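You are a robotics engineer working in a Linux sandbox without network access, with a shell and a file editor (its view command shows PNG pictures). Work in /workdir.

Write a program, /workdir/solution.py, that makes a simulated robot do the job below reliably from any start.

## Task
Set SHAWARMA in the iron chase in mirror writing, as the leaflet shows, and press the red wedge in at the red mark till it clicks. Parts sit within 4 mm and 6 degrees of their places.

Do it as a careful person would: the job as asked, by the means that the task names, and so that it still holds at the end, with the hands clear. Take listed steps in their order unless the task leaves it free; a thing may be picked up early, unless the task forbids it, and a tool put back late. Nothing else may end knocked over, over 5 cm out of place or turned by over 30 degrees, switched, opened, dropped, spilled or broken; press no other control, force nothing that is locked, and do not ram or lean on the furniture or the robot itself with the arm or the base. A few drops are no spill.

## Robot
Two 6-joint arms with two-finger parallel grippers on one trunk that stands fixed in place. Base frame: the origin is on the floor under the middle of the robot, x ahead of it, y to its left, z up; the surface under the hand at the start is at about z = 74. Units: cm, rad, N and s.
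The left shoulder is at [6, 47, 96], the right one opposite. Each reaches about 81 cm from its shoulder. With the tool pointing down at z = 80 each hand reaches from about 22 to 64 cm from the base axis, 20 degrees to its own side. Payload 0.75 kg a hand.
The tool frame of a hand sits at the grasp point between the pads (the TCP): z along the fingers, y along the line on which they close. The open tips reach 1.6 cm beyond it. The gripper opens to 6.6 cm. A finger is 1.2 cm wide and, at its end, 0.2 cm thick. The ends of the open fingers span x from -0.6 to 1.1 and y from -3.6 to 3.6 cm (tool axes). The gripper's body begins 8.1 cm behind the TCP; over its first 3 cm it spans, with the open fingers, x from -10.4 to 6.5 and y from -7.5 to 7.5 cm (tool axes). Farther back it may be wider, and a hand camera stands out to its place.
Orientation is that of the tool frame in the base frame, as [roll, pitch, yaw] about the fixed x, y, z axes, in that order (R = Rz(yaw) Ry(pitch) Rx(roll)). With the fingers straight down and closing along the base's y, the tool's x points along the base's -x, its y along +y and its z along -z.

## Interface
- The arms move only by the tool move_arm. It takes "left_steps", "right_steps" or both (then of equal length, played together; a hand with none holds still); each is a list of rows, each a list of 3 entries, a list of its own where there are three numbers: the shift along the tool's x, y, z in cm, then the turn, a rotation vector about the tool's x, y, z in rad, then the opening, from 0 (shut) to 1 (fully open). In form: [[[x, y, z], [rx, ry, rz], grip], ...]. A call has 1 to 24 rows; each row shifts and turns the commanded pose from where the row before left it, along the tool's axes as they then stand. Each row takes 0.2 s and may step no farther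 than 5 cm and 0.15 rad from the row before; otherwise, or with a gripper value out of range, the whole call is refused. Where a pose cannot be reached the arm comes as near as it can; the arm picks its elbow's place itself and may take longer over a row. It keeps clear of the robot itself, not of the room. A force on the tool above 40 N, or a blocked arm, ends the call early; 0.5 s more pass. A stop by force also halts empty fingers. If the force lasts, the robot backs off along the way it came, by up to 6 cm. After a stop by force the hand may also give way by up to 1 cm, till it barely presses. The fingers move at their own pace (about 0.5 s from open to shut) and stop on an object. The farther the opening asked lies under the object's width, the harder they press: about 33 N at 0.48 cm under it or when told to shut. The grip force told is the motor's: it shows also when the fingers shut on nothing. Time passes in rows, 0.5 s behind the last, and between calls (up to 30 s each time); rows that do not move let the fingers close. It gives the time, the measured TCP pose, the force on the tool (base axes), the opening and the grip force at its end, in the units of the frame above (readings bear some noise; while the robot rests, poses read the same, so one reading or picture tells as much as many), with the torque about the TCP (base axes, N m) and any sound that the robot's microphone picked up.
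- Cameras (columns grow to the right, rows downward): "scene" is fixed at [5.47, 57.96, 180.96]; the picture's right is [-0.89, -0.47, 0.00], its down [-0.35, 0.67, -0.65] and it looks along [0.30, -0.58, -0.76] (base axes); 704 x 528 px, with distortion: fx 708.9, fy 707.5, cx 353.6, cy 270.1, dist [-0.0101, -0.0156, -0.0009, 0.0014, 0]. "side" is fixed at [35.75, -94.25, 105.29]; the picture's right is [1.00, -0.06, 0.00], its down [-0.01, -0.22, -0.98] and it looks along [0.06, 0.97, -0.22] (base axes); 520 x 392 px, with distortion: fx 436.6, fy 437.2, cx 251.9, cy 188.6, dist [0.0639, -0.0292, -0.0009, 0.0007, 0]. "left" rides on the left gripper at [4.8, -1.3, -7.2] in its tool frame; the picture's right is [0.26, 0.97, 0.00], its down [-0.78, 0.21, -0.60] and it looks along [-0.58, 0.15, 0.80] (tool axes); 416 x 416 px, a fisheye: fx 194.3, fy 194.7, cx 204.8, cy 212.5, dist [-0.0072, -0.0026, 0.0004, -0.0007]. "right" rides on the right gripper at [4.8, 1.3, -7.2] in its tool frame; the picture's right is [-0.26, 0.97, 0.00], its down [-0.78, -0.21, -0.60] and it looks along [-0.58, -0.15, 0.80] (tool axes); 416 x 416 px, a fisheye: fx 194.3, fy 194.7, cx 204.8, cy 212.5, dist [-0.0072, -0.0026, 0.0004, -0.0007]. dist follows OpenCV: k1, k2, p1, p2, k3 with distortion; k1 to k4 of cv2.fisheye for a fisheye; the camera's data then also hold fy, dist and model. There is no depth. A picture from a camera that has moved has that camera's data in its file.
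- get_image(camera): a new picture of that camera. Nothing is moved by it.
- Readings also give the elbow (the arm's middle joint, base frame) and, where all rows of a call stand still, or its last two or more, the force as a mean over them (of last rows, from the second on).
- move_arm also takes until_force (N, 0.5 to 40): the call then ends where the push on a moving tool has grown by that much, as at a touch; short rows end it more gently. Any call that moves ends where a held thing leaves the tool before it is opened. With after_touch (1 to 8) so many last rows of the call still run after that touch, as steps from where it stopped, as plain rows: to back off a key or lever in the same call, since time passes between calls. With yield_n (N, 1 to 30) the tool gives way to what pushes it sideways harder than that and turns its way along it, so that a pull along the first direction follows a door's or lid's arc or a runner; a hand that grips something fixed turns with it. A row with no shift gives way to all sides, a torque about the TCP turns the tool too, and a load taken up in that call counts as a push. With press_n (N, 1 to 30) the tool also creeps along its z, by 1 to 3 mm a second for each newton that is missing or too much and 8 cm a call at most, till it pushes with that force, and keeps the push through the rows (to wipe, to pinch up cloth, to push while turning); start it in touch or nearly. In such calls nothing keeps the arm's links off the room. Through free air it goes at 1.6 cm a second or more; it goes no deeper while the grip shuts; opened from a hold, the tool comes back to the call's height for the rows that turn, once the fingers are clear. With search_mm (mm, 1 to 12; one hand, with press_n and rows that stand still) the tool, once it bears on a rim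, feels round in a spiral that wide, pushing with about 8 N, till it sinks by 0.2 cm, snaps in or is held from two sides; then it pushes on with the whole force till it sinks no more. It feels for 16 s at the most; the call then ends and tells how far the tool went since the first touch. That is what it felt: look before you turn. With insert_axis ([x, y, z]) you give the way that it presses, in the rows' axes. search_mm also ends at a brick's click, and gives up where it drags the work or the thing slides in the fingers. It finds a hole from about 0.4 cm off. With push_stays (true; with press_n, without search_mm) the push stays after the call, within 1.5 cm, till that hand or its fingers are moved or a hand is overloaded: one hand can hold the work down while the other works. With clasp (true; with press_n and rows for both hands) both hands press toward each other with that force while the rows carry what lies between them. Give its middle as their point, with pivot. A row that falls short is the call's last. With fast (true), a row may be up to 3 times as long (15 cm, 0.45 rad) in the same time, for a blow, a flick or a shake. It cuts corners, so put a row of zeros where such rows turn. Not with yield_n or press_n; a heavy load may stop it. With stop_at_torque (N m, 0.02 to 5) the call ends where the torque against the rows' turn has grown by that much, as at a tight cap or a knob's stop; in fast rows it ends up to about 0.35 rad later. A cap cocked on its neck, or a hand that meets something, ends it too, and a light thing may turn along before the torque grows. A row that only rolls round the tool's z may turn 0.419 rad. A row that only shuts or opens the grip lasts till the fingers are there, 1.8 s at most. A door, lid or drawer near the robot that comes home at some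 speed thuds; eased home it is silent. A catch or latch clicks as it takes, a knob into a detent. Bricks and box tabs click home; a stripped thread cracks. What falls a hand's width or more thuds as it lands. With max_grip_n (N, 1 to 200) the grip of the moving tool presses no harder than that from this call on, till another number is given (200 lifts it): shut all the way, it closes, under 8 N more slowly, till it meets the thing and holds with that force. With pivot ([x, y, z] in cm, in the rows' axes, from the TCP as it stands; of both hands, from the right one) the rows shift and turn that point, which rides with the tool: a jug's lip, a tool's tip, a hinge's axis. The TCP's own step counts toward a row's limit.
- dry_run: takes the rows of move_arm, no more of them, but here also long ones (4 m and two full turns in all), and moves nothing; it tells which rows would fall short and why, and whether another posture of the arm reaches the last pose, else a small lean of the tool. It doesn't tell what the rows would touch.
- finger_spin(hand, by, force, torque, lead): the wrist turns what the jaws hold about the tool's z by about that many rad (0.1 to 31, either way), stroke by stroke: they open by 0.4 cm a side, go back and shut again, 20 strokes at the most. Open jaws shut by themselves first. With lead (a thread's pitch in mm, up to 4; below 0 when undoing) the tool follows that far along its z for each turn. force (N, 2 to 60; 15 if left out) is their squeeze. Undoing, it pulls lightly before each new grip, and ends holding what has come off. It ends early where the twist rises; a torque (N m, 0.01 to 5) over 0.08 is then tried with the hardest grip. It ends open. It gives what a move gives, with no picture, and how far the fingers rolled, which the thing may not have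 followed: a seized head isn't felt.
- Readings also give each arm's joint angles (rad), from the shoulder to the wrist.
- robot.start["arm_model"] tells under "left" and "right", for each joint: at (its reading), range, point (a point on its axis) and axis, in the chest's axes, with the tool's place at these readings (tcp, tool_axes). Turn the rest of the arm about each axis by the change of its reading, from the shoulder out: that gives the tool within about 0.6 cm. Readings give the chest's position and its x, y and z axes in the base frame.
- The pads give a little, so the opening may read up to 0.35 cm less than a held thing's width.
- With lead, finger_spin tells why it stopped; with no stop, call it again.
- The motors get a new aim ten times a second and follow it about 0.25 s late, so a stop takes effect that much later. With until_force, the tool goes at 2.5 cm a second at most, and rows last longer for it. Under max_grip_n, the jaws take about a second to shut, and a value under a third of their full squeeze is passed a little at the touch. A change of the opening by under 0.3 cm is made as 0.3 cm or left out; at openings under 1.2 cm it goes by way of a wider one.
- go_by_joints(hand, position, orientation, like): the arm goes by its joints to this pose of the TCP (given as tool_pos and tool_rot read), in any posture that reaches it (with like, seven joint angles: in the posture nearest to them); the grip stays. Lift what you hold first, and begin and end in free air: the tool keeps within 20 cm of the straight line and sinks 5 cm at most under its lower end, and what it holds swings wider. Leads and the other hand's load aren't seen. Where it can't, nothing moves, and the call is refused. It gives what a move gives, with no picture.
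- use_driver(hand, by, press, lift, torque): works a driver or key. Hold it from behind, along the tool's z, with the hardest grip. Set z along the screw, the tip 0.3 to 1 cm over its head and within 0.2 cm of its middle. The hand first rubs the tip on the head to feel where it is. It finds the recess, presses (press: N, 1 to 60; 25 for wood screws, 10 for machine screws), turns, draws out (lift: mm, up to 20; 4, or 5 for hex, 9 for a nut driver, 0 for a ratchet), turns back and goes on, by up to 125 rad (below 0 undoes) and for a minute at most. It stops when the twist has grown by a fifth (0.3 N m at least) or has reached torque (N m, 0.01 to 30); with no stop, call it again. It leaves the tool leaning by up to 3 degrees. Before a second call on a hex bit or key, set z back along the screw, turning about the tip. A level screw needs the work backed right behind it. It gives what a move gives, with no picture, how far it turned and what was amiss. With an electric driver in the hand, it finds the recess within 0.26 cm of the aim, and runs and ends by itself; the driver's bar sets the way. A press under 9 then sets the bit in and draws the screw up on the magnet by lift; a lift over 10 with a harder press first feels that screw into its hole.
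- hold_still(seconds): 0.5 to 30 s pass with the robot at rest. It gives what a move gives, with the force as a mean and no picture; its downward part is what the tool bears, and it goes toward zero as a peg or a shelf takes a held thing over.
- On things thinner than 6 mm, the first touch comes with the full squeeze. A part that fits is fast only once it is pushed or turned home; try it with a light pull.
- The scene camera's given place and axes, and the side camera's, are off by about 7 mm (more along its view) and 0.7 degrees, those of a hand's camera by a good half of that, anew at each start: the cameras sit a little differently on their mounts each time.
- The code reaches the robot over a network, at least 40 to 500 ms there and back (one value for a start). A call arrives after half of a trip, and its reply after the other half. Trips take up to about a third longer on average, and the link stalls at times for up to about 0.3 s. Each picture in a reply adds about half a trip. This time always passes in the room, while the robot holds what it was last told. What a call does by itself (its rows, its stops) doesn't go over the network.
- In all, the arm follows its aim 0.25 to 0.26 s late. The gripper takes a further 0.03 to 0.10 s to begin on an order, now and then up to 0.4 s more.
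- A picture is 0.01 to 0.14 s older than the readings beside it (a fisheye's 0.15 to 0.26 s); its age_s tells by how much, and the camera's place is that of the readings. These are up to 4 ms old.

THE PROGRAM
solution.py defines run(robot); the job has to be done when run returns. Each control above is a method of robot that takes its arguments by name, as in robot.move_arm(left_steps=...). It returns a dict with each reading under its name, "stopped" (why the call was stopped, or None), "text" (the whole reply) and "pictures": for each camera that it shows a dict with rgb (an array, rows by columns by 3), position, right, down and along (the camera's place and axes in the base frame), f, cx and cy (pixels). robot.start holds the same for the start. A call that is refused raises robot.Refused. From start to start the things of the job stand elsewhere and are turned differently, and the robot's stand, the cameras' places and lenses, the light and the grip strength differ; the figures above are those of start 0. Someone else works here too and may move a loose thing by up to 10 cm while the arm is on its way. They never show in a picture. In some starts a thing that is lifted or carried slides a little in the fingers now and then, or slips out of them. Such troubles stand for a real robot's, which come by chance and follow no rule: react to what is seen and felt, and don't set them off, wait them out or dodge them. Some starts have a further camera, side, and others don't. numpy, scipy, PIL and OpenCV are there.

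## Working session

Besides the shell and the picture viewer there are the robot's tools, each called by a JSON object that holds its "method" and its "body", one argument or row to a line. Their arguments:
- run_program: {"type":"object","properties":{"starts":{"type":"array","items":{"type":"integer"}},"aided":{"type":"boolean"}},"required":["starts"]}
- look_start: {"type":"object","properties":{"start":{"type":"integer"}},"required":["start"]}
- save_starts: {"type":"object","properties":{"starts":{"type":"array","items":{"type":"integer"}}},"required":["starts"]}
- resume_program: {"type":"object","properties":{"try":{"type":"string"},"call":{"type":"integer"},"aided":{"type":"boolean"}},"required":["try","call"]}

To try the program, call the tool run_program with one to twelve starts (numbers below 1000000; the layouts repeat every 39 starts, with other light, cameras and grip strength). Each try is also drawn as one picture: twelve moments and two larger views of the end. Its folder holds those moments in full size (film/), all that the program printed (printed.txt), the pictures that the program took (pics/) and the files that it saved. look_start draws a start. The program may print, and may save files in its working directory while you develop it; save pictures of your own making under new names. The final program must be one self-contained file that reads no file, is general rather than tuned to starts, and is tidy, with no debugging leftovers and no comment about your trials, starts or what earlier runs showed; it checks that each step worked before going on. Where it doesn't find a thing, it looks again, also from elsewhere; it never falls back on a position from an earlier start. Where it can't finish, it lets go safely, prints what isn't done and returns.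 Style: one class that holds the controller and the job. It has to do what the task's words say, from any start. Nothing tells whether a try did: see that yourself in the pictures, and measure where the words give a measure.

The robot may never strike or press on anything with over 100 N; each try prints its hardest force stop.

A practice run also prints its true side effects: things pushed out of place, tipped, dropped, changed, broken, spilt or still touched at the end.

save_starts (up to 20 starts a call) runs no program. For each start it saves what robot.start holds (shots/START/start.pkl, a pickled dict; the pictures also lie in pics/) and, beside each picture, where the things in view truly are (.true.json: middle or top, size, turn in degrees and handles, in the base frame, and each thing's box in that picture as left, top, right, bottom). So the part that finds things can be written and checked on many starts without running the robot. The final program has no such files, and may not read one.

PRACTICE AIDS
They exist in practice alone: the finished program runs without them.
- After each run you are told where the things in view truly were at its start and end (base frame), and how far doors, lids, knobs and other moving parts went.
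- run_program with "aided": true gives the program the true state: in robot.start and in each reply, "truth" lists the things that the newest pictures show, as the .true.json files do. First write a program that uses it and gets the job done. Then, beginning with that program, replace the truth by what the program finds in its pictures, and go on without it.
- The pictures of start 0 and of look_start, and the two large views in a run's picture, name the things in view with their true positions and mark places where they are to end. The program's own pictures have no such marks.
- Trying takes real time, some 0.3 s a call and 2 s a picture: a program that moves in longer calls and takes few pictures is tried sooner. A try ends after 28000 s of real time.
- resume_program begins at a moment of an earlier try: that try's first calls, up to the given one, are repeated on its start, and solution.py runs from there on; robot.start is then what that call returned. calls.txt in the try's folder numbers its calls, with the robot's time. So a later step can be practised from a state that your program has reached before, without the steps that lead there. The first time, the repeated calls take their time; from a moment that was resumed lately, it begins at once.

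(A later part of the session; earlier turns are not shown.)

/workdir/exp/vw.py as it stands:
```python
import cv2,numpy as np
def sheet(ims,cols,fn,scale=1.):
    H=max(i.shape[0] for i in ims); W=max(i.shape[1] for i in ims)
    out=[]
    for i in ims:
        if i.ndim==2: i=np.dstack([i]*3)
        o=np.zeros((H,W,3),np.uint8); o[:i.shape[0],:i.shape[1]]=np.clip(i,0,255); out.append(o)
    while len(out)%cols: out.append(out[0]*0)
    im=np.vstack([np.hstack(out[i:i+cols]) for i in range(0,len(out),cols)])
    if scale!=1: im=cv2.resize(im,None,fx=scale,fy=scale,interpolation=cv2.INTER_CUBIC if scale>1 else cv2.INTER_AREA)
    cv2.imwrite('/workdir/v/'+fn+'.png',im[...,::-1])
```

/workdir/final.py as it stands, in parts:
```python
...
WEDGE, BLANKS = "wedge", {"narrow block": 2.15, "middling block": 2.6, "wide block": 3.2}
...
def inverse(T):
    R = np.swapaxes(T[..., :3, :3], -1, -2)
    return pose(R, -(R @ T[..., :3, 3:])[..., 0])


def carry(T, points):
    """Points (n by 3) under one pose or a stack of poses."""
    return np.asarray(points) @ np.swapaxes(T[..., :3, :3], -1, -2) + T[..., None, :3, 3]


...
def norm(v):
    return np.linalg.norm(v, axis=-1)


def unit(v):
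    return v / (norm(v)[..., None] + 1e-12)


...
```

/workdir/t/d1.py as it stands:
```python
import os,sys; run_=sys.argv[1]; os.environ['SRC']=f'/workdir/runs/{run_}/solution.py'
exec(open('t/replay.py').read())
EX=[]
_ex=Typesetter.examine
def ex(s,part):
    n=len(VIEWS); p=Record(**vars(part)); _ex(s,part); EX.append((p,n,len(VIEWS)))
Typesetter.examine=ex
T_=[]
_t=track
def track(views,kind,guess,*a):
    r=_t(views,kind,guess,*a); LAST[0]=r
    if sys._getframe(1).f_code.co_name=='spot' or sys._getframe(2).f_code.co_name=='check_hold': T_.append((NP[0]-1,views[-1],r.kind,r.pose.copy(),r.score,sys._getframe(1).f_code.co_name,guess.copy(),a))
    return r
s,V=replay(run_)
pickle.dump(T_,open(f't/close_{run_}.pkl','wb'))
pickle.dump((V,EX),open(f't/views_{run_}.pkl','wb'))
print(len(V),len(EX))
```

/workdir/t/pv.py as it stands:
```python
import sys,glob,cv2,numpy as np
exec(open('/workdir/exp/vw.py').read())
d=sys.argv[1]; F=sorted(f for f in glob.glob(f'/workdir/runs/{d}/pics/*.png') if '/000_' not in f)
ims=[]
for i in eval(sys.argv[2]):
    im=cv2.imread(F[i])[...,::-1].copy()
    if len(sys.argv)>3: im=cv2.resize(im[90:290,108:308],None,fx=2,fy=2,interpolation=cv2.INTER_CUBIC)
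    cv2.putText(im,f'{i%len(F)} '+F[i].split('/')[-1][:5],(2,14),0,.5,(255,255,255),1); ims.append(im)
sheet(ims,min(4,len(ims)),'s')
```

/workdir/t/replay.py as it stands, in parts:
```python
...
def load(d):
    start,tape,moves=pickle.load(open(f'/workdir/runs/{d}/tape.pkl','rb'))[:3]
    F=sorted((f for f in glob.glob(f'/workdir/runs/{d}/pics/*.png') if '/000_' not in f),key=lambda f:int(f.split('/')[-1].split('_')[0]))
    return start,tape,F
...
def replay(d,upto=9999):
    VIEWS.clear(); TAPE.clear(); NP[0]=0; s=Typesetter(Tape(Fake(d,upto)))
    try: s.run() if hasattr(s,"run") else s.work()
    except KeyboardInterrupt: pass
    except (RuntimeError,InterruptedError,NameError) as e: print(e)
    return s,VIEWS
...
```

{"method": "run_program", "body": {
  "starts": [28,29,31,32,35,26,37,3],
  "aided": true
}}

```text
start 28: the program ran to its end; ended at 663 s after 275 calls; force stops 0; side effects: none; picture: runs/019_start28/film.png
truly, at the start (base frame, cm): letter s block middle [56.4, -5.6, 76.3], turned -69.0 degrees; letter h block middle [34.1, 0.9, 76.3], turned -4.0 degrees; letter a block middle [41.3, -41.9, 75.3], turned 73.0 degrees; letter w block middle [52.3, -13.2, 76.3], turned -9.0 degrees; letter a block middle [29.9, 11.0, 76.3], turned -130.0 degrees; letter r block middle [25.5, -31.0, 76.3], turned -99.0 degrees; letter m block middle [36.9, -31.1, 76.3], turned -20.0 degrees; letter a block middle [52.3, 3.9, 76.3], turned -133.0 degrees; red wedge middle [54.0, -27.4, 77.1], turned -13.0 degrees; letter e block middle [30.5, -8.0, 76.3], turned -85.0 degrees; iron chase middle [43.5, -8.0, 76.3], turned -90.0 degrees; type kit board middle [40.5, -8.0, 74.6], turned -90.0 degrees; letter n block middle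 [48.0, 18.0, 76.3], turned -97.0 degrees; type leaflet middle [74.2, 5.1, 87.3], turned -92.0 degrees
truly, at the end (base frame, cm): letter s block middle [43.6, -18.4, 77.5], turned 90.0 degrees; letter h block middle [43.5, -16.2, 77.5], turned -90.0 degrees; letter a block middle [43.5, -13.7, 77.5], turned -90.0 degrees; letter w block middle [43.5, -10.7, 77.5], turned -90.0 degrees; letter a block middle [43.5, 0.1, 77.5], turned -90.0 degrees; letter r block middle [43.5, -5.3, 77.5], turned -90.0 degrees; letter m block middle [43.5, -2.7, 77.5], turned -90.0 degrees; letter a block middle [43.5, -7.7, 77.5], turned -90.0 degrees; red wedge middle [43.5, 2.5, 78.3], turned 91.0 degrees; blue tape gun middle [39.9, 52.9, 76.9], turned 10.0 degrees; address label middle [58.0, 66.5, 81.5], turned -90.0 degrees; order carton right bottom flap middle [29.5, 81.0, 74.4], turned to -0.0 degrees (shut 90.0, open 0.0); order carton right wall middle [38.0, 81.0, 74.4], turned to 2.0 degrees (shut 90.0, open 0.0); label feeder middle [60.6, 66.5, 77.7], turned -90.0 degrees; order carton back bottom flap middle [29.1, 84.5, 75.1], turned to 0.0 degrees (shut 90.0, open 0.0); order carton right top flap middle [46.5, 81.0, 74.4], turned to -0.0 degrees (shut 90.0, open 0.0)
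truly, parts that move: order carton right bottom flap turns from 90 (shut) to 0 (open) degrees: -0 at the start, -0 to -0 on the way, -0 at the end; order carton right wall turns from 90 (shut) to 0 (open) degrees: 2 at the start, 2 to 2 on the way, 2 at the end; order carton back bottom flap turns from 90 (shut) to 0 (open) degrees: 0 at the start, 0 to 0 on the way, 0 at the end; order carton right top flap turns from 90 (shut) to 0 (open) degrees: -0 at the start, -0 to -0 on the way, -0 at the end
While setting the W: the W sits badly in the fingers
While setting the A: the A is not where it was
SHAWARMA is set and the wedge has clicked home.

start 29: the program ran to its end; ended at 688 s after 291 calls; force stops 0; side effects: none; picture: runs/019_start29/film.png
truly, at the start (base frame, cm): letter s block middle [59.9, 24.6, 75.0], turned -3.0 degrees; letter h block middle [57.4, -5.3, 76.3], turned 7.0 degrees; letter a block middle [51.8, 23.8, 76.3], turned 155.0 degrees; letter w block middle [52.5, 1.8, 76.3], turned -23.0 degrees; letter a block middle [43.1, 41.7, 76.3], turned 166.0 degrees; letter r block middle [40.5, -21.2, 75.1], turned 75.0 degrees; letter m block middle [31.1, -11.8, 76.3], turned 53.0 degrees; letter a block middle [24.8, 35.8, 76.3], turned -20.0 degrees; red wedge middle [53.4, 8.9, 77.1], turned 148.0 degrees; letter n block middle [48.0, 38.0, 76.3], turned -97.0 degrees; letter e block middle [30.5, 12.0, 76.3], turned -85.0 degrees; iron chase middle [43.5, 12.0, 76.3], turned -90.0 degrees; type kit board middle [40.5, 12.0, 74.6], turned -90.0 degrees; type leaflet middle [71.0, 16.9, 87.3], turned -90.0 degrees
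truly, at the end (base frame, cm): letter s block middle [43.5, 1.6, 77.5], turned 90.0 degrees; letter h block middle [43.6, 3.8, 77.5], turned 90.0 degrees; letter a block middle [43.6, 6.3, 77.5], turned -90.0 degrees; letter w block middle [43.5, 9.3, 77.5], turned -90.0 degrees; letter a block middle [43.6, 12.3, 77.5], turned -90.0 degrees; letter r block middle [43.6, 14.7, 77.5], turned -90.0 degrees; letter m block middle [43.6, 17.3, 77.5], turned -90.0 degrees; letter a block middle [43.6, 20.1, 77.5], turned -90.0 degrees; red wedge middle [43.6, 22.5, 78.3], turned -89.0 degrees; letter n block middle [48.0, 38.0, 76.3], turned -97.0 degrees; blue tape gun middle [39.9, 72.9, 76.9], turned 10.0 degrees; letter e block middle [30.5, 12.0, 76.3], turned -85.0 degrees
While setting the S: the S is not where it was
SHAWARMA is set and the wedge has clicked home.

start 31: the program ran to its end; ended at 623 s after 278 calls; force stops 1, the hardest at 40 N; side effects: none; picture: runs/019_start31/film.png
truly, at the start (base frame, cm): letter s block middle [35.9, 13.9, 76.3], turned -164.0 degrees; letter h block middle [22.9, -10.1, 76.3], turned 39.0 degrees; letter a block middle [47.2, -26.9, 76.3], turned -37.0 degrees; letter w block middle [49.1, 10.1, 76.3], turned 23.0 degrees; letter a block middle [53.5, -8.8, 76.0], turned -66.0 degrees; letter r block middle [49.0, -16.6, 76.3], turned -179.0 degrees; letter m block middle [31.7, -29.9, 76.3], turned -63.0 degrees; letter a block middle [19.8, 2.5, 76.3], turned -64.0 degrees; red wedge middle [42.0, -38.2, 74.8], turned 96.0 degrees; iron chase middle [38.5, -3.0, 76.3], turned -90.0 degrees; type kit board middle [35.5, -3.0, 74.6], turned -90.0 degrees; letter e block middle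 [25.5, -3.0, 76.3], turned -85.0 degrees; letter n block middle [43.0, 23.0, 76.3], turned -97.0 degrees; type leaflet middle [69.7, -7.7, 87.3], turned -83.0 degrees
truly, at the end (base frame, cm): letter s block middle [38.5, -13.4, 77.5], turned -90.0 degrees; letter h block middle [38.5, -11.2, 77.5], turned -90.0 degrees; letter a block middle [38.5, 5.1, 77.5], turned -90.0 degrees; letter w block middle [38.5, -5.7, 77.5], turned -90.0 degrees; letter a block middle [38.5, -8.7, 77.5], turned -90.0 degrees; letter r block middle [38.5, -0.3, 77.5], turned -90.0 degrees; letter m block middle [38.5, 2.3, 77.5], turned -90.0 degrees; letter a block middle [38.5, -2.7, 77.5], turned -90.0 degrees; red wedge middle [38.5, 7.5, 78.3], turned 91.0 degrees; blue tape gun middle [34.9, 57.9, 76.9], turned 10.0 degrees; address label middle [53.0, 71.5, 81.5], turned -90.0 degrees; letter n block middle [43.0, 23.0, 76.3], turned -97.0 degrees; label feeder middle [55.6, 71.5, 77.7], turned -90.0 degrees; order carton right wall middle [33.0, 86.0, 74.4], turned to 2.0 degrees (shut 90.0, open 0.0); order carton right top flap middle [41.5, 86.0, 74.4], turned to -0.0 degrees (shut 90.0, open 0.0)
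truly, parts that move: order carton right wall turns from 90 (shut) to 0 (open) degrees: 2 at the start, 2 to 2 on the way, 2 at the end; order carton right bottom flap turns from 90 (shut) to 0 (open) degrees: -0 at the start, -0 to -0 on the way, -0 at the end; order carton right top flap turns from 90 (shut) to 0 (open) degrees: -0 at the start, -0 to -0 on the way, -0 at the end
While setting the S: stopped in row 8 (left hand): the force on the tool passed its limit at 40 N (the readings are from after the stop); the commanded pose is now the measured one
While setting the W: the W is not where it was
SHAWARMA is set and the wedge has clicked home.

start 32: the program ran to its end; ended at 667 s after 274 calls; force stops 0; side effects: none; picture: runs/019_start32/film.png
truly, at the start (base frame, cm): letter s block middle [20.4, -3.7, 76.3], turned 163.0 degrees; letter h block middle [21.0, 11.8, 76.3], turned -174.0 degrees; letter a block middle [30.2, -20.0, 76.3], turned -112.0 degrees; letter w block middle [32.9, 18.4, 76.3], turned -20.0 degrees; letter a block middle [47.3, 17.4, 76.3], turned 36.0 degrees; letter r block middle [48.8, -11.7, 76.3], turned 97.0 degrees; letter m block middle [45.3, -36.0, 75.8], turned 151.0 degrees; letter a block middle [29.6, 27.5, 76.3], turned -177.0 degrees; red wedge middle [50.1, -18.3, 77.1], turned 133.0 degrees; iron chase middle [38.5, -3.0, 76.3], turned -90.0 degrees; type kit board middle [35.5, -3.0, 74.6], turned -90.0 degrees; letter e block middle [25.5, -3.0, 76.3], turned -85.0 degrees; letter n block middle [43.0, 23.0, 76.3], turned -97.0 degrees; type leaflet middle [64.0, 5.3, 87.3], turned -90.0 degrees
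truly, at the end (base frame, cm): letter s block middle [38.6, -13.4, 77.5], turned 90.0 degrees; letter h block middle [38.5, -11.2, 77.5], turned -90.0 degrees; letter a block middle [38.5, -8.7, 77.5], turned -90.0 degrees; letter w block middle [38.5, -5.7, 77.5], turned -90.0 degrees; letter a block middle [38.5, -2.7, 77.5], turned -90.0 degrees; letter r block middle [38.6, -0.3, 77.5], turned -90.0 degrees; letter m block middle [38.5, 2.3, 77.5], turned -90.0 degrees; letter a block middle [38.5, 5.2, 77.5], turned -92.0 degrees; red wedge middle [38.5, 7.5, 78.3], turned -89.0 degrees; letter n block middle [43.0, 23.0, 76.3], turned -97.0 degrees
truly, parts that move: order carton right wall turns from 90 (shut) to 0 (open) degrees: 2 at the start, 2 to 2 on the way, 2 at the end; order carton right bottom flap turns from 90 (shut) to 0 (open) degrees: -0 at the start, -0 to -0 on the way, -0 at the end
While setting the H: the H is not where it was
SHAWARMA is set and the wedge has clicked home.

start 35: the program ran to its end; ended at 664 s after 278 calls; force stops 0; side effects: none; picture: runs/019_start35/film.png
truly, at the start (base frame, cm): letter s block middle [25.9, 24.2, 76.3], turned -65.0 degrees; letter h block middle [53.9, -13.5, 75.9], turned -56.0 degrees; letter a block middle [35.0, -17.9, 76.3], turned -75.0 degrees; letter w block middle [21.1, 7.2, 76.3], turned -153.0 degrees; letter a block middle [51.7, 1.3, 76.3], turned 125.0 degrees; letter r block middle [24.1, -9.3, 76.3], turned 41.0 degrees; letter m block middle [23.3, -25.7, 76.3], turned -71.0 degrees; letter a block middle [24.4, 30.7, 76.3], turned 136.0 degrees; red wedge middle [51.3, -27.8, 77.1], turned 33.0 degrees; letter e block middle [25.5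, 2.0, 76.3], turned -85.0 degrees; iron chase middle [38.5, 2.0, 76.3], turned -90.0 degrees; type kit board middle [35.5, 2.0, 74.6], turned -90.0 degrees; letter n block middle [43.0, 28.0, 76.3], turned -97.0 degrees
truly, at the end (base frame, cm): letter s block middle [38.5, -8.4, 77.5], turned 90.0 degrees; letter h block middle [38.6, -6.2, 77.5], turned 90.0 degrees; letter a block middle [38.5, -3.7, 77.5], turned -90.0 degrees; letter w block middle [38.5, -0.7, 77.5], turned -90.0 degrees; letter a block middle [38.5, 2.3, 77.5], turned -90.0 degrees; letter r block middle [38.5, 4.7, 77.5], turned -90.0 degrees; letter m block middle [38.5, 7.3, 77.5], turned -90.0 degrees; letter a block middle [38.6, 10.1, 77.5], turned -90.0 degrees; red wedge middle [38.5, 12.5, 78.3], turned -90.0 degrees; blue tape gun middle [34.9, 62.9, 76.9], turned 10.0 degrees; letter n block middle [43.0, 28.0, 76.3], turned -97.0 degrees; address label middle [53.0, 76.5, 81.5], turned -90.0 degrees; label feeder middle [55.6, 76.5, 77.7], turned -90.0 degrees
While setting the H: the H is not where it was
While setting the M: the M is not where it was
SHAWARMA is set and the wedge has clicked home.

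start 26: the program ran to its end; ended at 906 s after 326 calls; force stops 0; side effects: none; picture: runs/019_start26/film.png
truly, at the start (base frame, cm): letter s block middle [29.1, 16.9, 76.3], turned 136.0 degrees; letter h block middle [33.9, 23.5, 76.3], turned 170.0 degrees; letter a block middle [27.7, -26.2, 75.1], turned -131.0 degrees; letter w block middle [22.0, 33.6, 76.3], turned 121.0 degrees; letter a block middle [55.4, -4.3, 75.3], turned 22.0 degrees; letter r block middle [34.7, -13.4, 76.3], turned 91.0 degrees; letter m block middle [53.3, -22.1, 76.1], turned 62.0 degrees; letter a block middle [52.1, 5.0, 76.3], turned -76.0 degrees; red wedge middle [43.7, -23.9, 77.1], turned 165.0 degrees; letter e block middle [25.5, 7.0, 76.3], turned -85.0 degrees; iron chase middle [38.5, 7.0, 76.3], turned -90.0 degrees; type kit board middle [35.5, 7.0, 74.6], turned -90.0 degrees; letter n block middle [43.0, 33.0, 76.3], turned -97.0 degrees
truly, at the end (base frame, cm): letter s block middle [38.6, -3.4, 77.5], turned -90.0 degrees; letter h block middle [38.6, -1.2, 77.5], turned 90.0 degrees; letter a block middle [38.5, 15.1, 77.5], turned -90.0 degrees; letter w block middle [38.6, 4.3, 77.5], turned -90.0 degrees; letter a block middle [38.6, 1.3, 77.5], turned -90.0 degrees; letter r block middle [38.5, 9.7, 77.5], turned -90.0 degrees; letter m block middle [38.6, 12.3, 77.5], turned -90.0 degrees; letter a block middle [38.5, 7.3, 77.5], turned -90.0 degrees; red wedge middle [38.5, 17.5, 78.3], turned 89.0 degrees; blue tape gun middle [34.9, 67.9, 76.9], turned 10.0 degrees; letter n block middle [43.0, 33.0, 76.3], turned -97.0 degrees
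SHAWARMA is set and the wedge has clicked home.

start 37: the program ran to its end; ended at 753 s after 299 calls; force stops 0; side effects: none; picture: runs/019_start37/film.png
truly, at the start (base frame, cm): letter s block middle [37.7, 30.3, 75.0], turned -12.0 degrees; letter h block middle [31.6, -27.8, 76.3], turned -87.0 degrees; letter a block middle [55.6, -8.7, 76.3], turned 156.0 degrees; letter w block middle [33.1, 22.8, 76.3], turned 20.0 degrees; letter a block middle [32.3, 3.1, 76.3], turned 37.0 degrees; letter r block middle [46.1, -23.5, 76.3], turned -64.0 degrees; letter m block middle [39.6, 6.5, 76.3], turned 138.0 degrees; letter a block middle [46.6, 27.0, 76.3], turned -80.0 degrees; red wedge middle [56.8, -37.2, 74.8], turned -97.0 degrees; letter e block middle [35.5, -3.0, 76.3], turned -85.0 degrees; iron chase middle [48.5, -3.0, 76.3], turned -90.0 degrees; type kit board middle [45.5, -3.0, 74.6], turned -90.0 degrees; letter n block middle [53.0, 23.0, 76.3], turned -97.0 degrees
truly, at the end (base frame, cm): letter s block middle [48.5, -13.4, 77.5], turned 90.0 degrees; letter h block middle [48.5, -11.2, 77.5], turned 90.0 degrees; letter a block middle [48.5, -8.7, 77.5], turned -90.0 degrees; letter w block middle [48.5, -5.7, 77.5], turned -90.0 degrees; letter a block middle [48.5, -2.7, 77.5], turned -90.0 degrees; letter r block middle [48.5, -0.3, 77.5], turned -90.0 degrees; letter m block middle [48.6, 2.4, 77.5], turned -90.0 degrees; letter a block middle [48.6, 5.2, 77.5], turned -90.0 degrees; red wedge middle [48.5, 7.5, 78.3], turned 90.0 degrees; blue tape gun middle [44.9, 57.9, 76.9], turned 10.0 degrees; letter n block middle [53.0, 23.0, 76.3], turned -97.0 degrees
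truly, parts that move: order carton right bottom flap turns from 90 (shut) to 0 (open) degrees: -0 at the start, -0 to -0 on the way, -0 at the end; order carton right wall turns from 90 (shut) to 0 (open) degrees: 2 at the start, 2 to 2 on the way, 2 at the end
SHAWARMA is set and the wedge has clicked home.

start 3: the program ran to its end; ended at 1223 s after 472 calls; force stops 0; side effects: none; picture: runs/019_start3/film.png
truly, at the start (base frame, cm): letter s block middle [28.4, 7.8, 76.3], turned 126.0 degrees; letter h block middle [31.6, 33.0, 76.3], turned -28.0 degrees; letter a block middle [53.3, -9.9, 76.3], turned -84.0 degrees; letter w block middle [41.8, 31.0, 76.3], turned -110.0 degrees; letter a block middle [52.5, 16.7, 76.3], turned 149.0 degrees; letter r block middle [57.4, -14.5, 76.3], turned 110.0 degrees; letter m block middle [40.6, -7.1, 76.3], turned 142.0 degrees; letter a block middle [54.0, 7.9, 76.3], turned 4.0 degrees; red wedge middle [52.3, -16.4, 77.1], turned -152.0 degrees; letter e block middle [30.5, 12.0, 76.3], turned -85.0 degrees; iron chase middle [43.5, 12.0, 76.3], turned -90.0 degrees; type kit board middle [40.5, 12.0, 74.6], turned -90.0 degrees; letter n block middle [48.0, 38.0, 76.3], turned -97.0 degrees; type leaflet middle [69.3, 13.7, 87.3], turned -91.0 degrees
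truly, at the end (base frame, cm): letter s block middle [43.6, 1.6, 77.5], turned -90.0 degrees; letter h block middle [43.6, 3.8, 77.5], turned 90.0 degrees; letter a block middle [43.5, 12.3, 77.5], turned -90.0 degrees; letter w block middle [43.6, 9.3, 77.5], turned -90.0 degrees; letter a block middle [43.6, 20.1, 77.5], turned -90.0 degrees; letter r block middle [43.6, 14.7, 77.5], turned -90.0 degrees; letter m block middle [43.6, 17.3, 77.5], turned -90.0 degrees; letter a block middle [43.5, 6.3, 77.5], turned -90.0 degrees; red wedge middle [43.5, 22.5, 78.3], turned -90.0 degrees; letter n block middle [48.0, 38.0, 76.3], turned -97.0 degrees; blue tape gun middle [39.9, 72.9, 76.9], turned 10.0 degrees; letter e block middle [30.5, 12.0, 76.3], turned -85.0 degrees
While setting the A: the A is not where it was
While setting the A: the A does not sit well
SHAWARMA is set and the wedge has clicked home.
```

```bash
cd /workdir; for r in 28 31 35; do echo == $r; grep -v " reg " runs/019_start$r/log.txt | grep -B4 -A3 "FAIL" | cut -c1-230; done; echo; grep "PLAN\|EXAMINE\|notice\|FAIL\|TEXT\|CHECK" runs/019_start3/log.txt | cut -c1-200
```

```text
== 28
[115|32]   letgo at [ 0.06 -5.56  2.41] [8.9 9.2 5.3] -> A@[ 0.04 -5.57  2.32] yaw-90 t0 s0.95/0.99 seat [ 0.01 -5.65  2.27] chase [0.   0.02]
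[115|32] PLAN W W@[ 8.83 -5.16  1.08] yaw-8 t0 s0.94/0.86 right span 3.6 back 0.15 roll 0.0 tilt 10 reach 54.7   0.1s
[121|34]  pick None W@[ 8.8  -5.16  1.17] yaw-9 t0 s0.98/0.80 moved [-0.03  0.    0.1 ] miss [ 0.1  -0.    0.16] 3.48
[124|35]   hold False [0. 0. 0. 0. 0. 0.] 0.98 at [ 0.04 -1.9   5.79] [-3.8 -5.1 -2. ]
[124|35]  FAIL insert the W sits badly in the fingers W@[ 8.8  -5.16  1.17] yaw-9 t0 s0.98/0.80 [(3.48, array([-3.8, -5.1, -2. ]))]
[129|36]   hold True [-0.   -0.01 -0.63  0.   -0.04 -0.  ] 0.98 at [  1.98 -24.15   3.45] [ 1.2  0.9 -0.7]
[134|37]   letgo at [  1.99 -24.01   1.16] [ 0.5  0.7 -1. ] -> W@[  1.97 -24.02   1.12] yaw0 t0 s0.96/0.90 seat [ 0.01 -2.65  2.27] chase [0.   0.02]
[134|37] PLAN W W@[  1.97 -24.02   1.08] yaw0 t0 s0.96/0.90 right span 3.6 back 0.15 roll 0.0 tilt 0 reach 42.3   0.1s
--
[194|52]   hold True [-0.    0.   -0.3  -0.   -0.02 -0.  ] 0.97 at [0.03 6.16 5.25] [-3.  -1.9 -2.1]
[200|53]   letgo at [0.1  5.37 2.38] [2.7 4.1 0.9] -> M@[0.06 5.37 2.32] yaw-90 t0 s0.89/0.97 seat [0.01 5.32 2.27] chase [ 0.02 -0.01]
[200|53] PLAN A A@[-13.67  19.07   1.08] yaw-130 t0 s0.96/0.73 right span 3.6 back 0.15 roll 0.0 tilt 25 reach 54.0   0.1s
[203|54]  notice gone [] new ['A@[-6.9  12.29  1.08] yaw-133 t0 s0.96/0.78']
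[203|54]  FAIL pick the A is not where it was A@[-13.67  19.07   1.08] yaw-130 t0 s-0.21/0.00 NF [(6.6, array([ 0.3,  1.1, -1.9]))]
[205|54] PLAN A A@[-6.9  12.29  1.08] yaw-133 t0 s0.96/0.78 right span 3.6 back 0.15 roll 0.0 tilt 20 reach 51.8   0.1s
[213|56]  pick None A@[-6.96 12.25  1.14] yaw-133 t0 s0.94/0.99 moved [-0.06 -0.05  0.07] miss [-0.   -0.12  0.13] 3.48
[217|57]   hold True [-0.05 -0.   -0.07  0.   -0.   -0.  ] 0.94 at [0.14 8.89 5.64] [ 8.4  7.7 -0.3]
== 31
[25|9] PLAN S S@[-2.59 16.97  1.08] yaw16 t0 s0.96/0.72 left span 3.6 back 0.15 roll 0.0 tilt 45 reach 53.7   0.1s
[33|11]  pick None S@[-2.46 16.99  1.11] yaw16 t0 s0.97/0.86 moved [0.13 0.02 0.04] miss [-0.03 -0.02  0.07] 3.48
[36|12]   hold True [ 0.    0.    0.01 -0.    0.01  0.  ] 0.97 at [ 0.1  -9.4   5.44] [-3.5  6.6 -1.4]
[38|12] TEXT ['stopped in row 8 (left hand): the force on the tool passed its limit at 40 N (the readings are from after the stop); the commanded pose is now the measured one']
[38|12]  FAIL insert stopped in row 8 (left hand): the force on the tool passed its limit at 40 N (the readings are from after the stop); the commanded pose is now the measured one S@[-2.46 16.99  1.11] yaw16 t0 s0.97/0.86 [(3.48,
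[43|13]   hold True [-0.06  0.   -0.03 -0.   -0.03 -0.  ] 0.97 at [-10.21   6.16   3.73] [-3.3  4.4 -1.9]
[48|14]   letgo at [-9.81  5.77  1.25] [ 0.  -0.3 -0.5] -> S@[-9.81  5.81  1.13] yaw90 t0 s0.96/0.82 seat [ -0.01 -10.38   2.28] chase [ 0.01 -0.01]
[48|14] PLAN S S@[-9.81  5.81  1.08] yaw90 t0 s0.96/0.82 right span 3.6 back 0.15 roll 0.0 tilt 5 reach 52.6   0.0s
--
[115|31]   hold True [-0.07 -0.    0.1   0.   -0.02 -0.  ] 0.98 at [ 0.04 -4.72  5.7 ] [-0.4 -0.2 -2.2]
[122|32]   letgo at [ 0.04 -5.69  2.41] [-1.3  1.4  1.2] -> A@[ 0.02 -5.66  2.32] yaw-90 t0 s0.97/0.99 seat [ 0.01 -5.69  2.27] chase [ 0.   -0.02]
[122|32] PLAN W W@[10.67 13.12  1.08] yaw23 t0 s0.96/0.93 left span 3.6 back 0.15 roll 0.0 tilt 25 reach 53.8   0.1s
[127|33]  notice gone [] new ['W@[ 8.52 20.54  1.08] yaw25 t0 s0.98/0.97']
[127|33]  FAIL pick the W is not where it was W@[10.67 13.12  1.08] yaw23 t0 s0.02/0.00 NF [(6.58, array([-6.9,  9.9, -2.4]))]
[129|33] PLAN W W@[ 8.52 20.54  1.08] yaw25 t0 s0.98/0.97 left span 3.6 back 0.15 roll 0.0 tilt 25 reach 47.2   0.1s
[135|35]  pick None W@[ 8.52 20.54  1.16] yaw24 t0 s0.98/0.99 moved [0.   0.   0.08] miss [ 0.   -0.   -0.07] 3.48
[139|36]   hold True [-0.    0.    0.11 -0.    0.    0.  ] 0.98 at [ 0.01 -1.82  5.63] [-0.6  1.1 -2. ]
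== 35
[41|13]   letgo at [ -0.03 -10.37   2.47] [-7.7 12.3  3. ] -> S@[ -0.   -10.33   2.37] yaw90 t0 s0.97/0.98 seat [ -0.   -10.36   2.28] chase [0.   0.01]
[50|15] EXAMINE H@[ 15.65 -15.63   0.18] yaw-55 t23 s0.87/0.86 NF -> ['H@[ 15.45 -13.55  -0.14] yaw-59 t61 s0.89/0.31 NF X']
[50|15] PLAN H H@[ 15.45 -13.55  -0.14] yaw-59 t61 s0.89/0.31 NF X right span 3.6 back 0.30 roll -0.3 tilt 9 reach 58.6   0.4s
[52|16]  notice gone [] new ['H@[ 15.23 -15.58   0.39] yaw-56 t23 s0.97/0.89 NF']
[52|16]  FAIL pick the H is not where it was H@[ 15.24 -13.65  -0.13] yaw-62 t60 s0.21/0.19 NF [(6.61, array([20.3, 14. , -1.7]))]
[62|18] EXAMINE H@[ 15.23 -15.58   0.39] yaw-56 t23 s0.97/0.89 NF -> ['H@[ 15.4  -15.46   0.65] yaw123 t23 s0.93/0.90 NF X']
[62|18] PLAN H H@[ 15.4  -15.46   0.65] yaw123 t23 s0.93/0.90 NF X right span 2.4 back 0.15 roll 0.0 tilt 18 reach 54.8 rest [  4.   -25.41   2.76] 0.2s
[69|20]  pick None H@[ 15.41 -15.52   0.62] yaw124 t23 s0.90/0.90 NF moved [ 0.01 -0.06 -0.03] miss [-0.06 -0.08 -0.04] 2.29
--
[186|49]   hold True [ 0.   -0.1  -0.13 -0.07  0.    0.  ] 0.96 at [-12.08  -8.06   3.94] [ 1.3  2.8 -1. ]
[191|50]   letgo at [-12.18  -8.07   1.31] [-3.  -4.5 -0.5] -> M@[-12.15  -8.05   1.11] yaw-90 t0 s0.97/0.93 seat [0.01 5.36 2.28] chase [0.   0.03]
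[191|50] PLAN M M@[-12.15  -8.05   1.08] yaw-90 t0 s0.97/0.93 left span 3.6 back 0.15 roll 0.0 tilt 10 reach 53.2   0.1s
[196|51]  notice gone [] new ['M@[-10.55 -17.86   1.08] yaw-90 t0 s0.98/0.88']
[196|51]  FAIL pick the M is not where it was M@[-12.15  -8.05   1.08] yaw-90 t0 s-0.08/0.00 NF [(6.59, array([-4.7, 10.1, -2.9]))]
[198|51] PLAN M M@[-10.55 -17.86   1.08] yaw-90 t0 s0.98/0.88 right span 3.6 back 0.15 roll 0.0 tilt 30 reach 29.9   0.1s
[207|53]  pick None M@[-10.51 -17.88   1.13] yaw-90 t0 s0.96/0.96 moved [ 0.04 -0.01  0.05] miss [0.02 0.09 0.06] 3.47
[210|54]   hold True [ 0.06  0.    0.   -0.    0.01  0.  ] 0.96 at [-0.1   6.01  5.56] [-4.7 -6.1 -0.7]

[25|9] PLAN S S@[-15.11  -4.27   1.08] yaw126 t0 s0.96/0.82 left span 3.6 back 0.15 roll 0.0 tilt 15 reach 51.5   0.1s
[42|13] PLAN H H@[-11.91  21.     1.08] yaw-29 t0 s0.95/0.90 left span 3.6 back 0.15 roll 0.0 tilt 10 reach 33.5   0.1s
[58|17] PLAN A A@[10.57 -4.04  1.08] yaw5 t0 s0.92/0.86 left span 3.6 back 0.15 roll 0.0 tilt 30 reach 54.7   0.1s
[76|21] PLAN W W@[-1.7  19.06  1.08] yaw-110 t0 s0.98/0.82 left span 3.6 back 0.15 roll 0.0 tilt 0 reach 39.4   0.1s
[90|25] PLAN A A@[9.07 4.67 1.08] yaw148 t0 s0.96/0.94 left span 3.6 back 0.15 roll 0.0 tilt 5 reach 54.2   0.0s
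[95|27]  notice gone [] new []
[95|27]  FAIL pick the A is not where it was A@[8.88 4.8  1.07] yaw148 t0 s-0.26/0.01 [(4.7, array([ 4.2, -1.3, -2.1]))]
[99|28]  notice gone [] new ['A@[11.2  -2.58  1.08] yaw156 t0 s0.96/0.87']
[99|28] PLAN A A@[11.2  -2.58  1.08] yaw156 t0 s0.96/0.87 left span 3.6 back 0.15 roll 0.0 tilt 20 reach 54.8   0.0s
[114|32]  FAIL insert the A does not sit well A@[ 1.71 -2.    2.27] yaw-90 t0 s0.35/0.31 [(6.59, array([ 12. , -17.4,   2.3]))]
[119|33]  notice gone [] new []
[121|34]  notice gone [] new []
[123|35]  notice gone [] new []
[128|36]  notice gone [] new []
[132|37]  notice gone [] new []
[134|38]  notice gone [] new []
[138|39]  notice gone ['R@[ 13.96 -26.55   1.08] yaw111 t0 s0.90/0.95'] new ['R@[ 14.01 -26.57  -0.12] yaw111 t0 s0.94/0.91']
[142|40]  notice gone [] new []
[144|41]  notice gone [] new []
[146|42]  notice gone [] new []
[149|43]  notice gone [] new []
[151|44]  notice gone ['R@[ 14.01 -26.57  -0.12] yaw111 t0 s0.94/0.91'] new ['R@[ 13.97 -26.42   1.08] yaw111 t0 s0.94/0.91']
[155|45]  notice gone [] new ['A@[9.4  8.61 1.32] yaw18 t22 s0.86/0.41 NF']
[155|45] PLAN A A@[  9.86 -21.92   1.08] yaw-84 t0 s0.96/0.93 right span 3.6 back 0.15 roll 0.0 tilt 25 reach 56.0 rest [-14.44 -12.     2.8 ] 0.2s
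[171|49] PLAN A A@[-14.15 -12.11   1.08] yaw-180 t0 s0.98/0.96 left span 3.6 back 0.15 roll 0.0 tilt 0 reach 53.0   0.2s
[189|53] PLAN R R@[ 13.97 -26.42   1.08] yaw111 t0 s0.94/0.91 right span 2.2 back 0.15 roll 0.0 tilt 20 reach 54.2 rest [-14.29 -12.     2.83] 0.3s
[206|57] PLAN R R@[-13.98 -12.15   1.08] yaw90 t0 s0.96/0.99 left span 3.6 back 0.15 roll 0.0 tilt 0 reach 52.6   0.1s
[225|61] PLAN M M@[ -2.93 -19.13   1.08] yaw142 t0 s0.94/0.96 left span 3.6 back 0.15 roll 0.0 tilt 30 reach 54.1   0.1s
[247|67] EXAMINE A@[9.4  8.61 1.32] yaw18 t22 s0.86/0.41 NF -> []
[249|68]  notice gone [] new []
[251|69]  notice gone [] new []
[253|70]  notice gone [] new []
[255|71]  notice gone [] new []
[257|72]  notice gone [] new ['wide block@[-24.55 -10.79   0.69] yaw-179 t74 s0.81/0.72 NF']
[263|74] EXAMINE wide block@[-24.55 -10.79   0.69] yaw-179 t74 s0.81/0.72 NF -> []
[266|75]  notice gone [] new []
[268|76]  notice gone [] new []
[272|77]  notice gone [] new []
[274|78]  notice gone [] new []
[276|79]  notice gone [] new []
[280|80]  notice gone [] new []
[282|81]  notice gone [] new []
[284|82]  notice gone [] new []
[287|83]  notice gone [] new []
[289|84]  notice gone [] new []
[291|85]  notice gone [] new []
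[295|86]  notice gone [] new []
[297|87]  notice gone [] new []
[300|88]  notice gone [] new []
[303|89]  notice gone [] new []
[306|90]  notice gone [] new ['narrow block@[-24.48 -26.66   0.9 ] yaw0 t29 s0.88/0.78 NF']
[314|92] EXAMINE narrow block@[-24.48 -26.66   0.9 ] yaw0 t29 s0.88/0.78 NF -> []
[319|93]  notice gone [] new []
[322|94]  notice gone [] new ['middling block@[-24.89  20.52   0.86] yaw-0 t92 s0.99/0.89 NF', 'middling block@[-24.83  17.65   0.99] yaw0 t81 s0.99/0.88 NF', 'narrow block@[-24.54 -11.06   0.62] yaw0
[335|98] EXAMINE middling block@[-24.89  20.52   0.86] yaw-0 t92 s0.99/0.89 NF -> ['middling block@[-24.83  17.65   0.99] yaw0 t81 s0.99/0.88 NF']
[347|102] EXAMINE middling block@[-24.83  17.65   0.99] yaw0 t81 s0.99/0.88 NF -> []
[355|104] EXAMINE narrow block@[-24.54 -11.06   0.62] yaw0 t30 s0.87/0.78 NF -> []
[357|105]  notice gone [] new []
[362|106]  notice gone [] new []
[364|107]  notice gone [] new []
[368|108]  notice gone [] new ['A@[10.48  7.18  1.8 ] yaw23 t90 s0.90/0.88']
[381|112] EXAMINE A@[10.48  7.18  1.8 ] yaw23 t90 s0.90/0.88 -> ['A@[10.45  7.22  1.8 ] yaw24 t90 s0.97/0.76 X']
[381|112] PLAN A A@[10.45  7.22  1.8 ] yaw24 t90 s0.97/0.76 X left span 2.6 back 0.15 roll 0.0 tilt 45 reach 44.0 rest [-12.87  -9.5    2.55] 0.4s
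[397|116] PLAN A A@[-12.21  -9.96   1.08] yaw-120 t0 s0.98/0.84 left span 3.6 back 0.15 roll 0.0 tilt 0 reach 52.0   0.1s
[418|121] CHECKROW 8
[418|121] PLAN wedge wedge@[  8.81 -28.46   1.08] yaw-154 t0 s0.83/0.74 right span 3.6 back 0.30 roll 0.0 tilt 5 reach 54.1 rest [-13.85 -12.09   3.  ] 0.3s
[436|125] PLAN wedge wedge@[-14.02 -12.07   1.08] yaw150 t0 s1.04/0.93 left span 3.6 back 0.30 roll 0.0 tilt 0 reach 52.6   0.1s
[463|130] TEXT ['heard: snap']
[468|131] CHECKROW 9
```

```bash
cd /workdir && awk -F'[[|]' '$2>=95 && $2<=120' runs/019_start3/log.txt | cut -c1-250; cat > t/tp.py <<'E'
import pickle,sys,numpy as np
start,tape,moves=pickle.load(open(f'runs/{sys.argv[1]}/tape.pkl','rb'))[:3]
h=sys.argv[4]
for i in range(int(sys.argv[2]),int(sys.argv[3])+1):
    n,x=tape[i-1]
    if isinstance(x,str): print(i,n,x); continue
    T=[(t['name'][7:8] if 'letter' in t['name'] else t['name'][:6],t['centre'],t['yaw'],t['tilt']) for t in x.get('truth') or [] if any(k in t['name'] for k in sys.argv[5].split(','))]
    print(i,n[:5],x.get('time'),x.get(h+'_tool_pos'),x.get(h+'_ft_force'),x.get(h+'_opening'),T)
E
python t/tp.py 019_start3 104 116 left "letter a,chase"; python t/pv.py 019_start3 "[30,31,32]"
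```

```text
[95|27]  notice gone [] new []
[95|27]  FAIL pick the A is not where it was A@[8.88 4.8  1.07] yaw148 t0 s-0.26/0.01 [(4.7, array([ 4.2, -1.3, -2.1]))]
[99|28]  notice gone [] new ['A@[11.2  -2.58  1.08] yaw156 t0 s0.96/0.87']
[99|28] PLAN A A@[11.2  -2.58  1.08] yaw156 t0 s0.96/0.87 left span 3.6 back 0.15 roll 0.0 tilt 20 reach 54.8   0.0s
[105|30]  pick None A@[11.11 -2.48  1.15] yaw156 t0 s0.96/0.86 moved [-0.08  0.09  0.08] miss [-0.   -0.12  0.24] 3.51
[108|31]   hold True [ 0.07  0.   -0.45  0.   -0.28  0.  ] 0.96 at [-0.14  1.2   5.26] [-6.   8.1 -0.7]
[114|32]   letgo at [ 1.29 -1.67 10.2 ] [-1.4  2.3 -1. ] -> A@[ 1.71 -2.    2.27] yaw-90 t0 s0.35/0.31 seat [0.01 0.36 2.28] chase [0.   0.03]
[114|32]  FAIL insert the A does not sit well A@[ 1.71 -2.    2.27] yaw-90 t0 s0.35/0.31 [(6.59, array([ 12. , -17.4,   2.3]))]
[119|33]  notice gone [] new []
104 move_ 228.4 [54.2, 9.22, 78.23] [-5.1, 5.0, -1.0] 4.7 [('a', [53.3, -9.9, 76.3], -84.0, 0), ('a', [54.6, 9.5, 76.3], 156.0, 0), ('a', [43.5, 6.3, 77.5], -90.0, 0), ('iron c', [43.5, 12.0, 76.3], -90.0, 0)]
105 move_ 229.9 [54.26, 9.12, 78.26] [4.8, -5.0, 0.3] 3.51 [('a', [53.3, -9.9, 76.3], -84.0, 0), ('a', [54.6, 9.3, 76.4], 157.0, 1), ('a', [43.5, 6.3, 77.5], -90.0, 0), ('iron c', [43.5, 12.0, 76.3], -90.0, 0)]
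106 move_ 235.4 [45.84, 12.07, 83.68] [-9.6, 11.7, 0.1] 3.49 [('a', [53.3, -9.9, 76.3], -84.0, 0), ('a', [45.6, 12.4, 81.2], -113.0, 8), ('a', [43.5, 6.3, 77.5], -90.0, 0), ('iron c', [43.5, 12.0, 76.3], -90.0, 0)]
107 move_ 238.4 [43.6, 12.85, 82.7] [-6.0, 8.1, -0.7] 3.49 [('a', [53.3, -9.9, 76.3], -84.0, 0), ('a', [43.4, 13.4, 80.2], -90.0, 1), ('a', [43.5, 6.3, 77.5], -90.0, 0), ('iron c', [43.5, 12.0, 76.3], -90.0, 0)]
108 get_i None None None None [('a', [53.3, -9.9, 76.3], -84.0, 0), ('a', [43.4, 13.4, 80.2], -90.0, 1), ('a', [43.5, 6.3, 77.5], -90.0, 0), ('iron c', [43.5, 12.0, 76.3], -90.0, 0)]
109 move_ 242.1 [43.69, 12.13, 80.35] [-15.3, 20.5, 2.7] 3.49 [('a', [53.3, -9.9, 76.3], -84.0, 0), ('a', [43.5, 13.4, 77.9], -90.0, 14), ('a', [43.5, 6.3, 77.5], -90.0, 0), ('iron c', [43.5, 12.0, 76.3], -90.0, 0)]
110 move_ 244.9 [44.71, 9.51, 87.68] [-1.4, 2.3, -1.0] 3.49 [('a', [53.3, -9.9, 76.3], -84.0, 0), ('a', [44.9, 10.4, 85.1], -89.0, 9), ('a', [43.5, 6.3, 77.5], -90.0, 0), ('iron c', [43.5, 12.0, 76.3], -90.0, 0)]
111 move_ 246.2 [44.73, 9.52, 87.59] [1.2, -2.0, -3.4] 4.6 [('a', [53.3, -9.9, 76.3], -84.0, 0), ('a', [53.9, 19.3, 77.0], 24.0, 90), ('a', [43.5, 6.3, 77.5], -90.0, 0), ('iron c', [43.5, 12.0, 76.3], -90.0, 0)]
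112 move_ 248.8 [43.39, 11.25, 90.12] [12.5, -16.1, 2.0] 4.6 [('a', [53.3, -9.9, 76.3], -84.0, 0), ('a', [53.9, 19.3, 77.0], 24.0, 90), ('a', [43.5, 6.3, 77.5], -90.0, 0), ('iron c', [43.5, 12.0, 76.3], -90.0, 0)]
113 move_ 250.3 [43.41, 11.27, 90.05] [12.0, -17.4, 2.3] 6.59 [('a', [53.3, -9.9, 76.3], -84.0, 0), ('a', [53.9, 19.3, 77.0], 24.0, 90), ('a', [43.5, 6.3, 77.5], -90.0, 0), ('iron c', [43.5, 12.0, 76.3], -90.0, 0)]
114 get_i None None None None [('a', [53.3, -9.9, 76.3], -84.0, 0), ('a', [53.9, 19.3, 77.0], 24.0, 90), ('a', [43.5, 6.3, 77.5], -90.0, 0), ('iron c', [43.5, 12.0, 76.3], -90.0, 0)]
115 move_ 252.4 [43.16, 11.54, 92.09] [-10.5, 14.1, -4.2] 6.59 [('a', [53.3, -9.9, 76.3], -84.0, 0), ('a', [53.9, 19.3, 77.0], 24.0, 90), ('a', [43.5, 6.3, 77.5], -90.0, 0), ('iron c', [43.5, 12.0, 76.3], -90.0, 0)]
116 go_by 253.4 [43.16, 11.55, 92.22] [-7.0, 10.3, -2.2] 6.59 [('a', [53.3, -9.9, 76.3], -84.0, 0), ('a', [53.9, 19.3, 77.0], 24.0, 90), ('a', [43.5, 6.3, 77.5], -90.0, 0), ('iron c', [43.5, 12.0, 76.3], -90.0, 0)]
```

View /workdir/v/s.png

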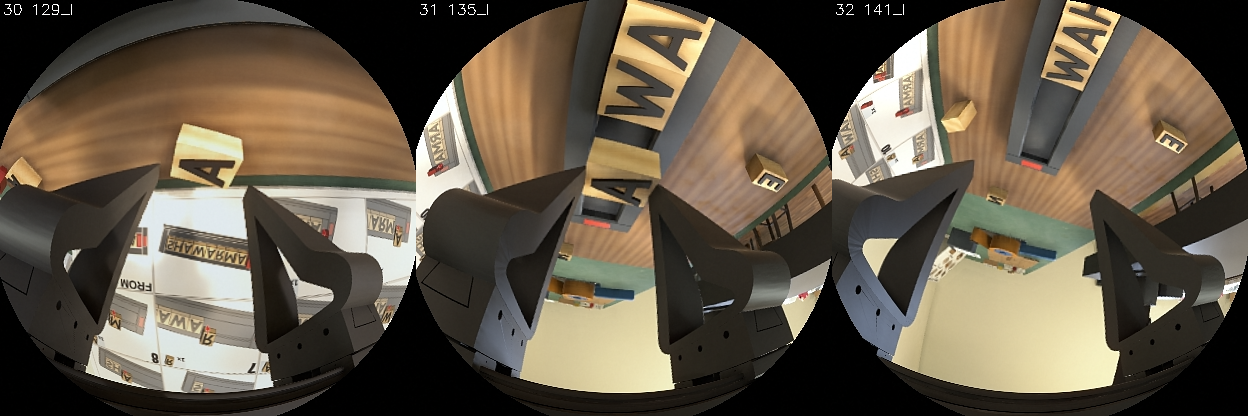

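```bash
cd /workdir && rm -f t/views_01[56]*.pkl.bak; (for r in 28 29 31 32; do python t/d1.py 019_start$r | tail -1; done & for r in 35 26 37 3; do python t/d1.py 019_start$r | tail -1; done; wait) >/dev/null
cat > t/h2.py <<'E'
exec(open('t/replay.py').read())
H=[]
for f in sorted(glob.glob('t/close_0*.pkl')):
    run=f[8:-4]; start,tape,F=load(run); ims=[x for n,x in tape if n=='get_image']
    bd=[t for x in [start]+ims for t in x.get('truth') or [] if 'kit board' in t['name']]
    if not bd: continue
    o=np.array(bd[0]['centre'])+[3,0,.6]; seen=set()
    for x in pickle.load(open(f,'rb')):
        if len(x)<8: continue
        i,v,k,T,sc,who,g,a=x
        if who=='spot' or i in seen: continue
        seen.add(i)
        C=[(np.array(t['centre'])-o,t) for t in ims[i].get('truth') or [] if 'block' in t['name'] or 'wedge' in t['name']]
        c,t=min(C,key=lambda c:norm(c[0]-g[:3,3]),default=(np.ones(3)*99,0))
        if norm(c-g[:3,3])<2.5:
            v.image=np.uint8(v.image); v.clear=np.uint8(v.clear); H.append((run,i,v,k,g,c,t['yaw'],t['tilt']))
pickle.dump(H,open('t/holds.pkl','wb')); print(len(H))
E
python t/h2.py
cat > t/h3.py <<'E'
exec(open('t/replay.py').read())
H=pickle.load(open('t/holds.pkl','rb'))
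def err(k,T,c,tilt): return carry(T,[Z*(.825 if k==WEDGE else .075)])[0]-c, np.degrees(np.arccos(min(1,T[2,2])))-tilt
def V(v): return Record(**{**vars(v),'image':np.float32(v.image),'clear':np.float32(v.clear)})
if __name__=='__main__':
  for run,i,v,k,g,c,yaw,tilt in H:
    e,t=err(k,g,c,tilt)
    if norm(e)>.33 or abs(t)>4: print(run,i,k,'guess err (part axes)',e@g[:3,:3],'tilt err %.0f'%t,'true tilt',tilt, 'eye',unit((inverse(g)@v.pose)[:3,3]))
E
python t/h3.py
```

```text
289
012_start0 44 R guess err (part axes) [-0.05  0.01 -0.33] tilt err -1 true tilt 1 eye [-0.03  0.15  0.99]
012_start3 40 M guess err (part axes) [ 0.29 -0.05  0.18] tilt err -5 true tilt 6 eye [0.83 0.11 0.54]
012_start3 41 M guess err (part axes) [0.15 0.01 0.15] tilt err -7 true tilt 7 eye [0.83 0.11 0.54]
015_start0 58 A guess err (part axes) [-0.1  -0.01  0.33] tilt err 0 true tilt 0 eye [0.15 0.15 0.98]
015_start26 28 middling block guess err (part axes) [-0.04 -0.06 -0.1 ] tilt err 90 true tilt 90 eye [-0.11 -0.06 -0.99]
015_start26 92 M guess err (part axes) [-0.04 -0.06  0.35] tilt err -15 true tilt 15 eye [ 0.03 -0.11  0.99]
015_start27 31 A guess err (part axes) [0.12 0.08 0.51] tilt err -1 true tilt 1 eye [-0.06 -0.14  0.99]
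015_start27 39 W guess err (part axes) [-0.02 -0.03  0.35] tilt err -3 true tilt 3 eye [0.06 0.14 0.99]
015_start27 55 narrow block guess err (part axes) [-0.12  0.08  0.11] tilt err -90 true tilt 179 eye [-0.24  0.13 -0.96]
015_start34 31 W guess err (part axes) [0.07 0.07 0.33] tilt err 0 true tilt 0 eye [-0.45 -0.13  0.88]
015_start34 58 wedge guess err (part axes) [-0.5   0.1   0.06] tilt err -6 true tilt 96 eye [-0.77  0.15 -0.62]
015_start37 26 S guess err (part axes) [0.06 0.06 0.36] tilt err 0 true tilt 0 eye [-0.4   0.15  0.91]
015_start37 30 H guess err (part axes) [-0.1  -0.02  0.33] tilt err -1 true tilt 1 eye [ 0.31 -0.15  0.94]
015_start37 34 A guess err (part axes) [0.22 0.02 0.56] tilt err -1 true tilt 1 eye [0.11 0.15 0.98]
015_start37 151 M guess err (part axes) [0.08 0.02 0.42] tilt err 0 true tilt 0 eye [0.31 0.13 0.94]
015_start37 162 wedge guess err (part axes) [-0.38  0.09 -0.04] tilt err -7 true tilt 97 eye [-0.91  0.15 -0.38]
016_start10 31 A guess err (part axes) [-0.02 -0.17  0.3 ] tilt err -1 true tilt 1 eye [-0.12 -0.91  0.4 ]
016_start31 23 H guess err (part axes) [ 0.12 -0.01  0.35] tilt err 0 true tilt 0 eye [ 0.51 -0.12  0.85]
018_start15 55 A guess err (part axes) [ 0.15 -0.04  0.45] tilt err -4 true tilt 4 eye [-0.32  0.12  0.94]
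018_start15 71 wedge guess err (part axes) [-0.14 -0.01  0.44] tilt err -2 true tilt 2 eye [-0.44 -0.13  0.89]
018_start21 27 A guess err (part axes) [0.04 0.08 0.34] tilt err 0 true tilt 0 eye [0.15 0.88 0.46]
018_start22 20 A guess err (part axes) [-0.03  0.01  0.42] tilt err -1 true tilt 1 eye [ 0.1  -0.64  0.76]
018_start22 32 A guess err (part axes) [-0.02 -0.03  0.33] tilt err -2 true tilt 2 eye [0.14 0.11 0.98]
018_start22 36 A guess err (part axes) [0.   0.01 0.45] tilt err 0 true tilt 0 eye [-0.42 -0.1   0.9 ]
018_start22 54 A guess err (part axes) [-0.09 -0.02  0.48] tilt err -1 true tilt 1 eye [0.42 0.1  0.9 ]
018_start27 38 H guess err (part axes) [ 0.02 -0.02  0.44] tilt err -1 true tilt 1 eye [ 0.28 -0.13  0.95]
018_start27 54 A guess err (part axes) [-0.03 -0.03  0.41] tilt err -1 true tilt 1 eye [0.32 0.14 0.94]
018_start27 66 A guess err (part axes) [-0.09  0.06  0.35] tilt err 0 true tilt 0 eye [-0.4  -0.14  0.91]
018_start27 77 wedge guess err (part axes) [-0.18  0.03  0.47] tilt err -1 true tilt 1 eye [-0.23 -0.14  0.96]
```

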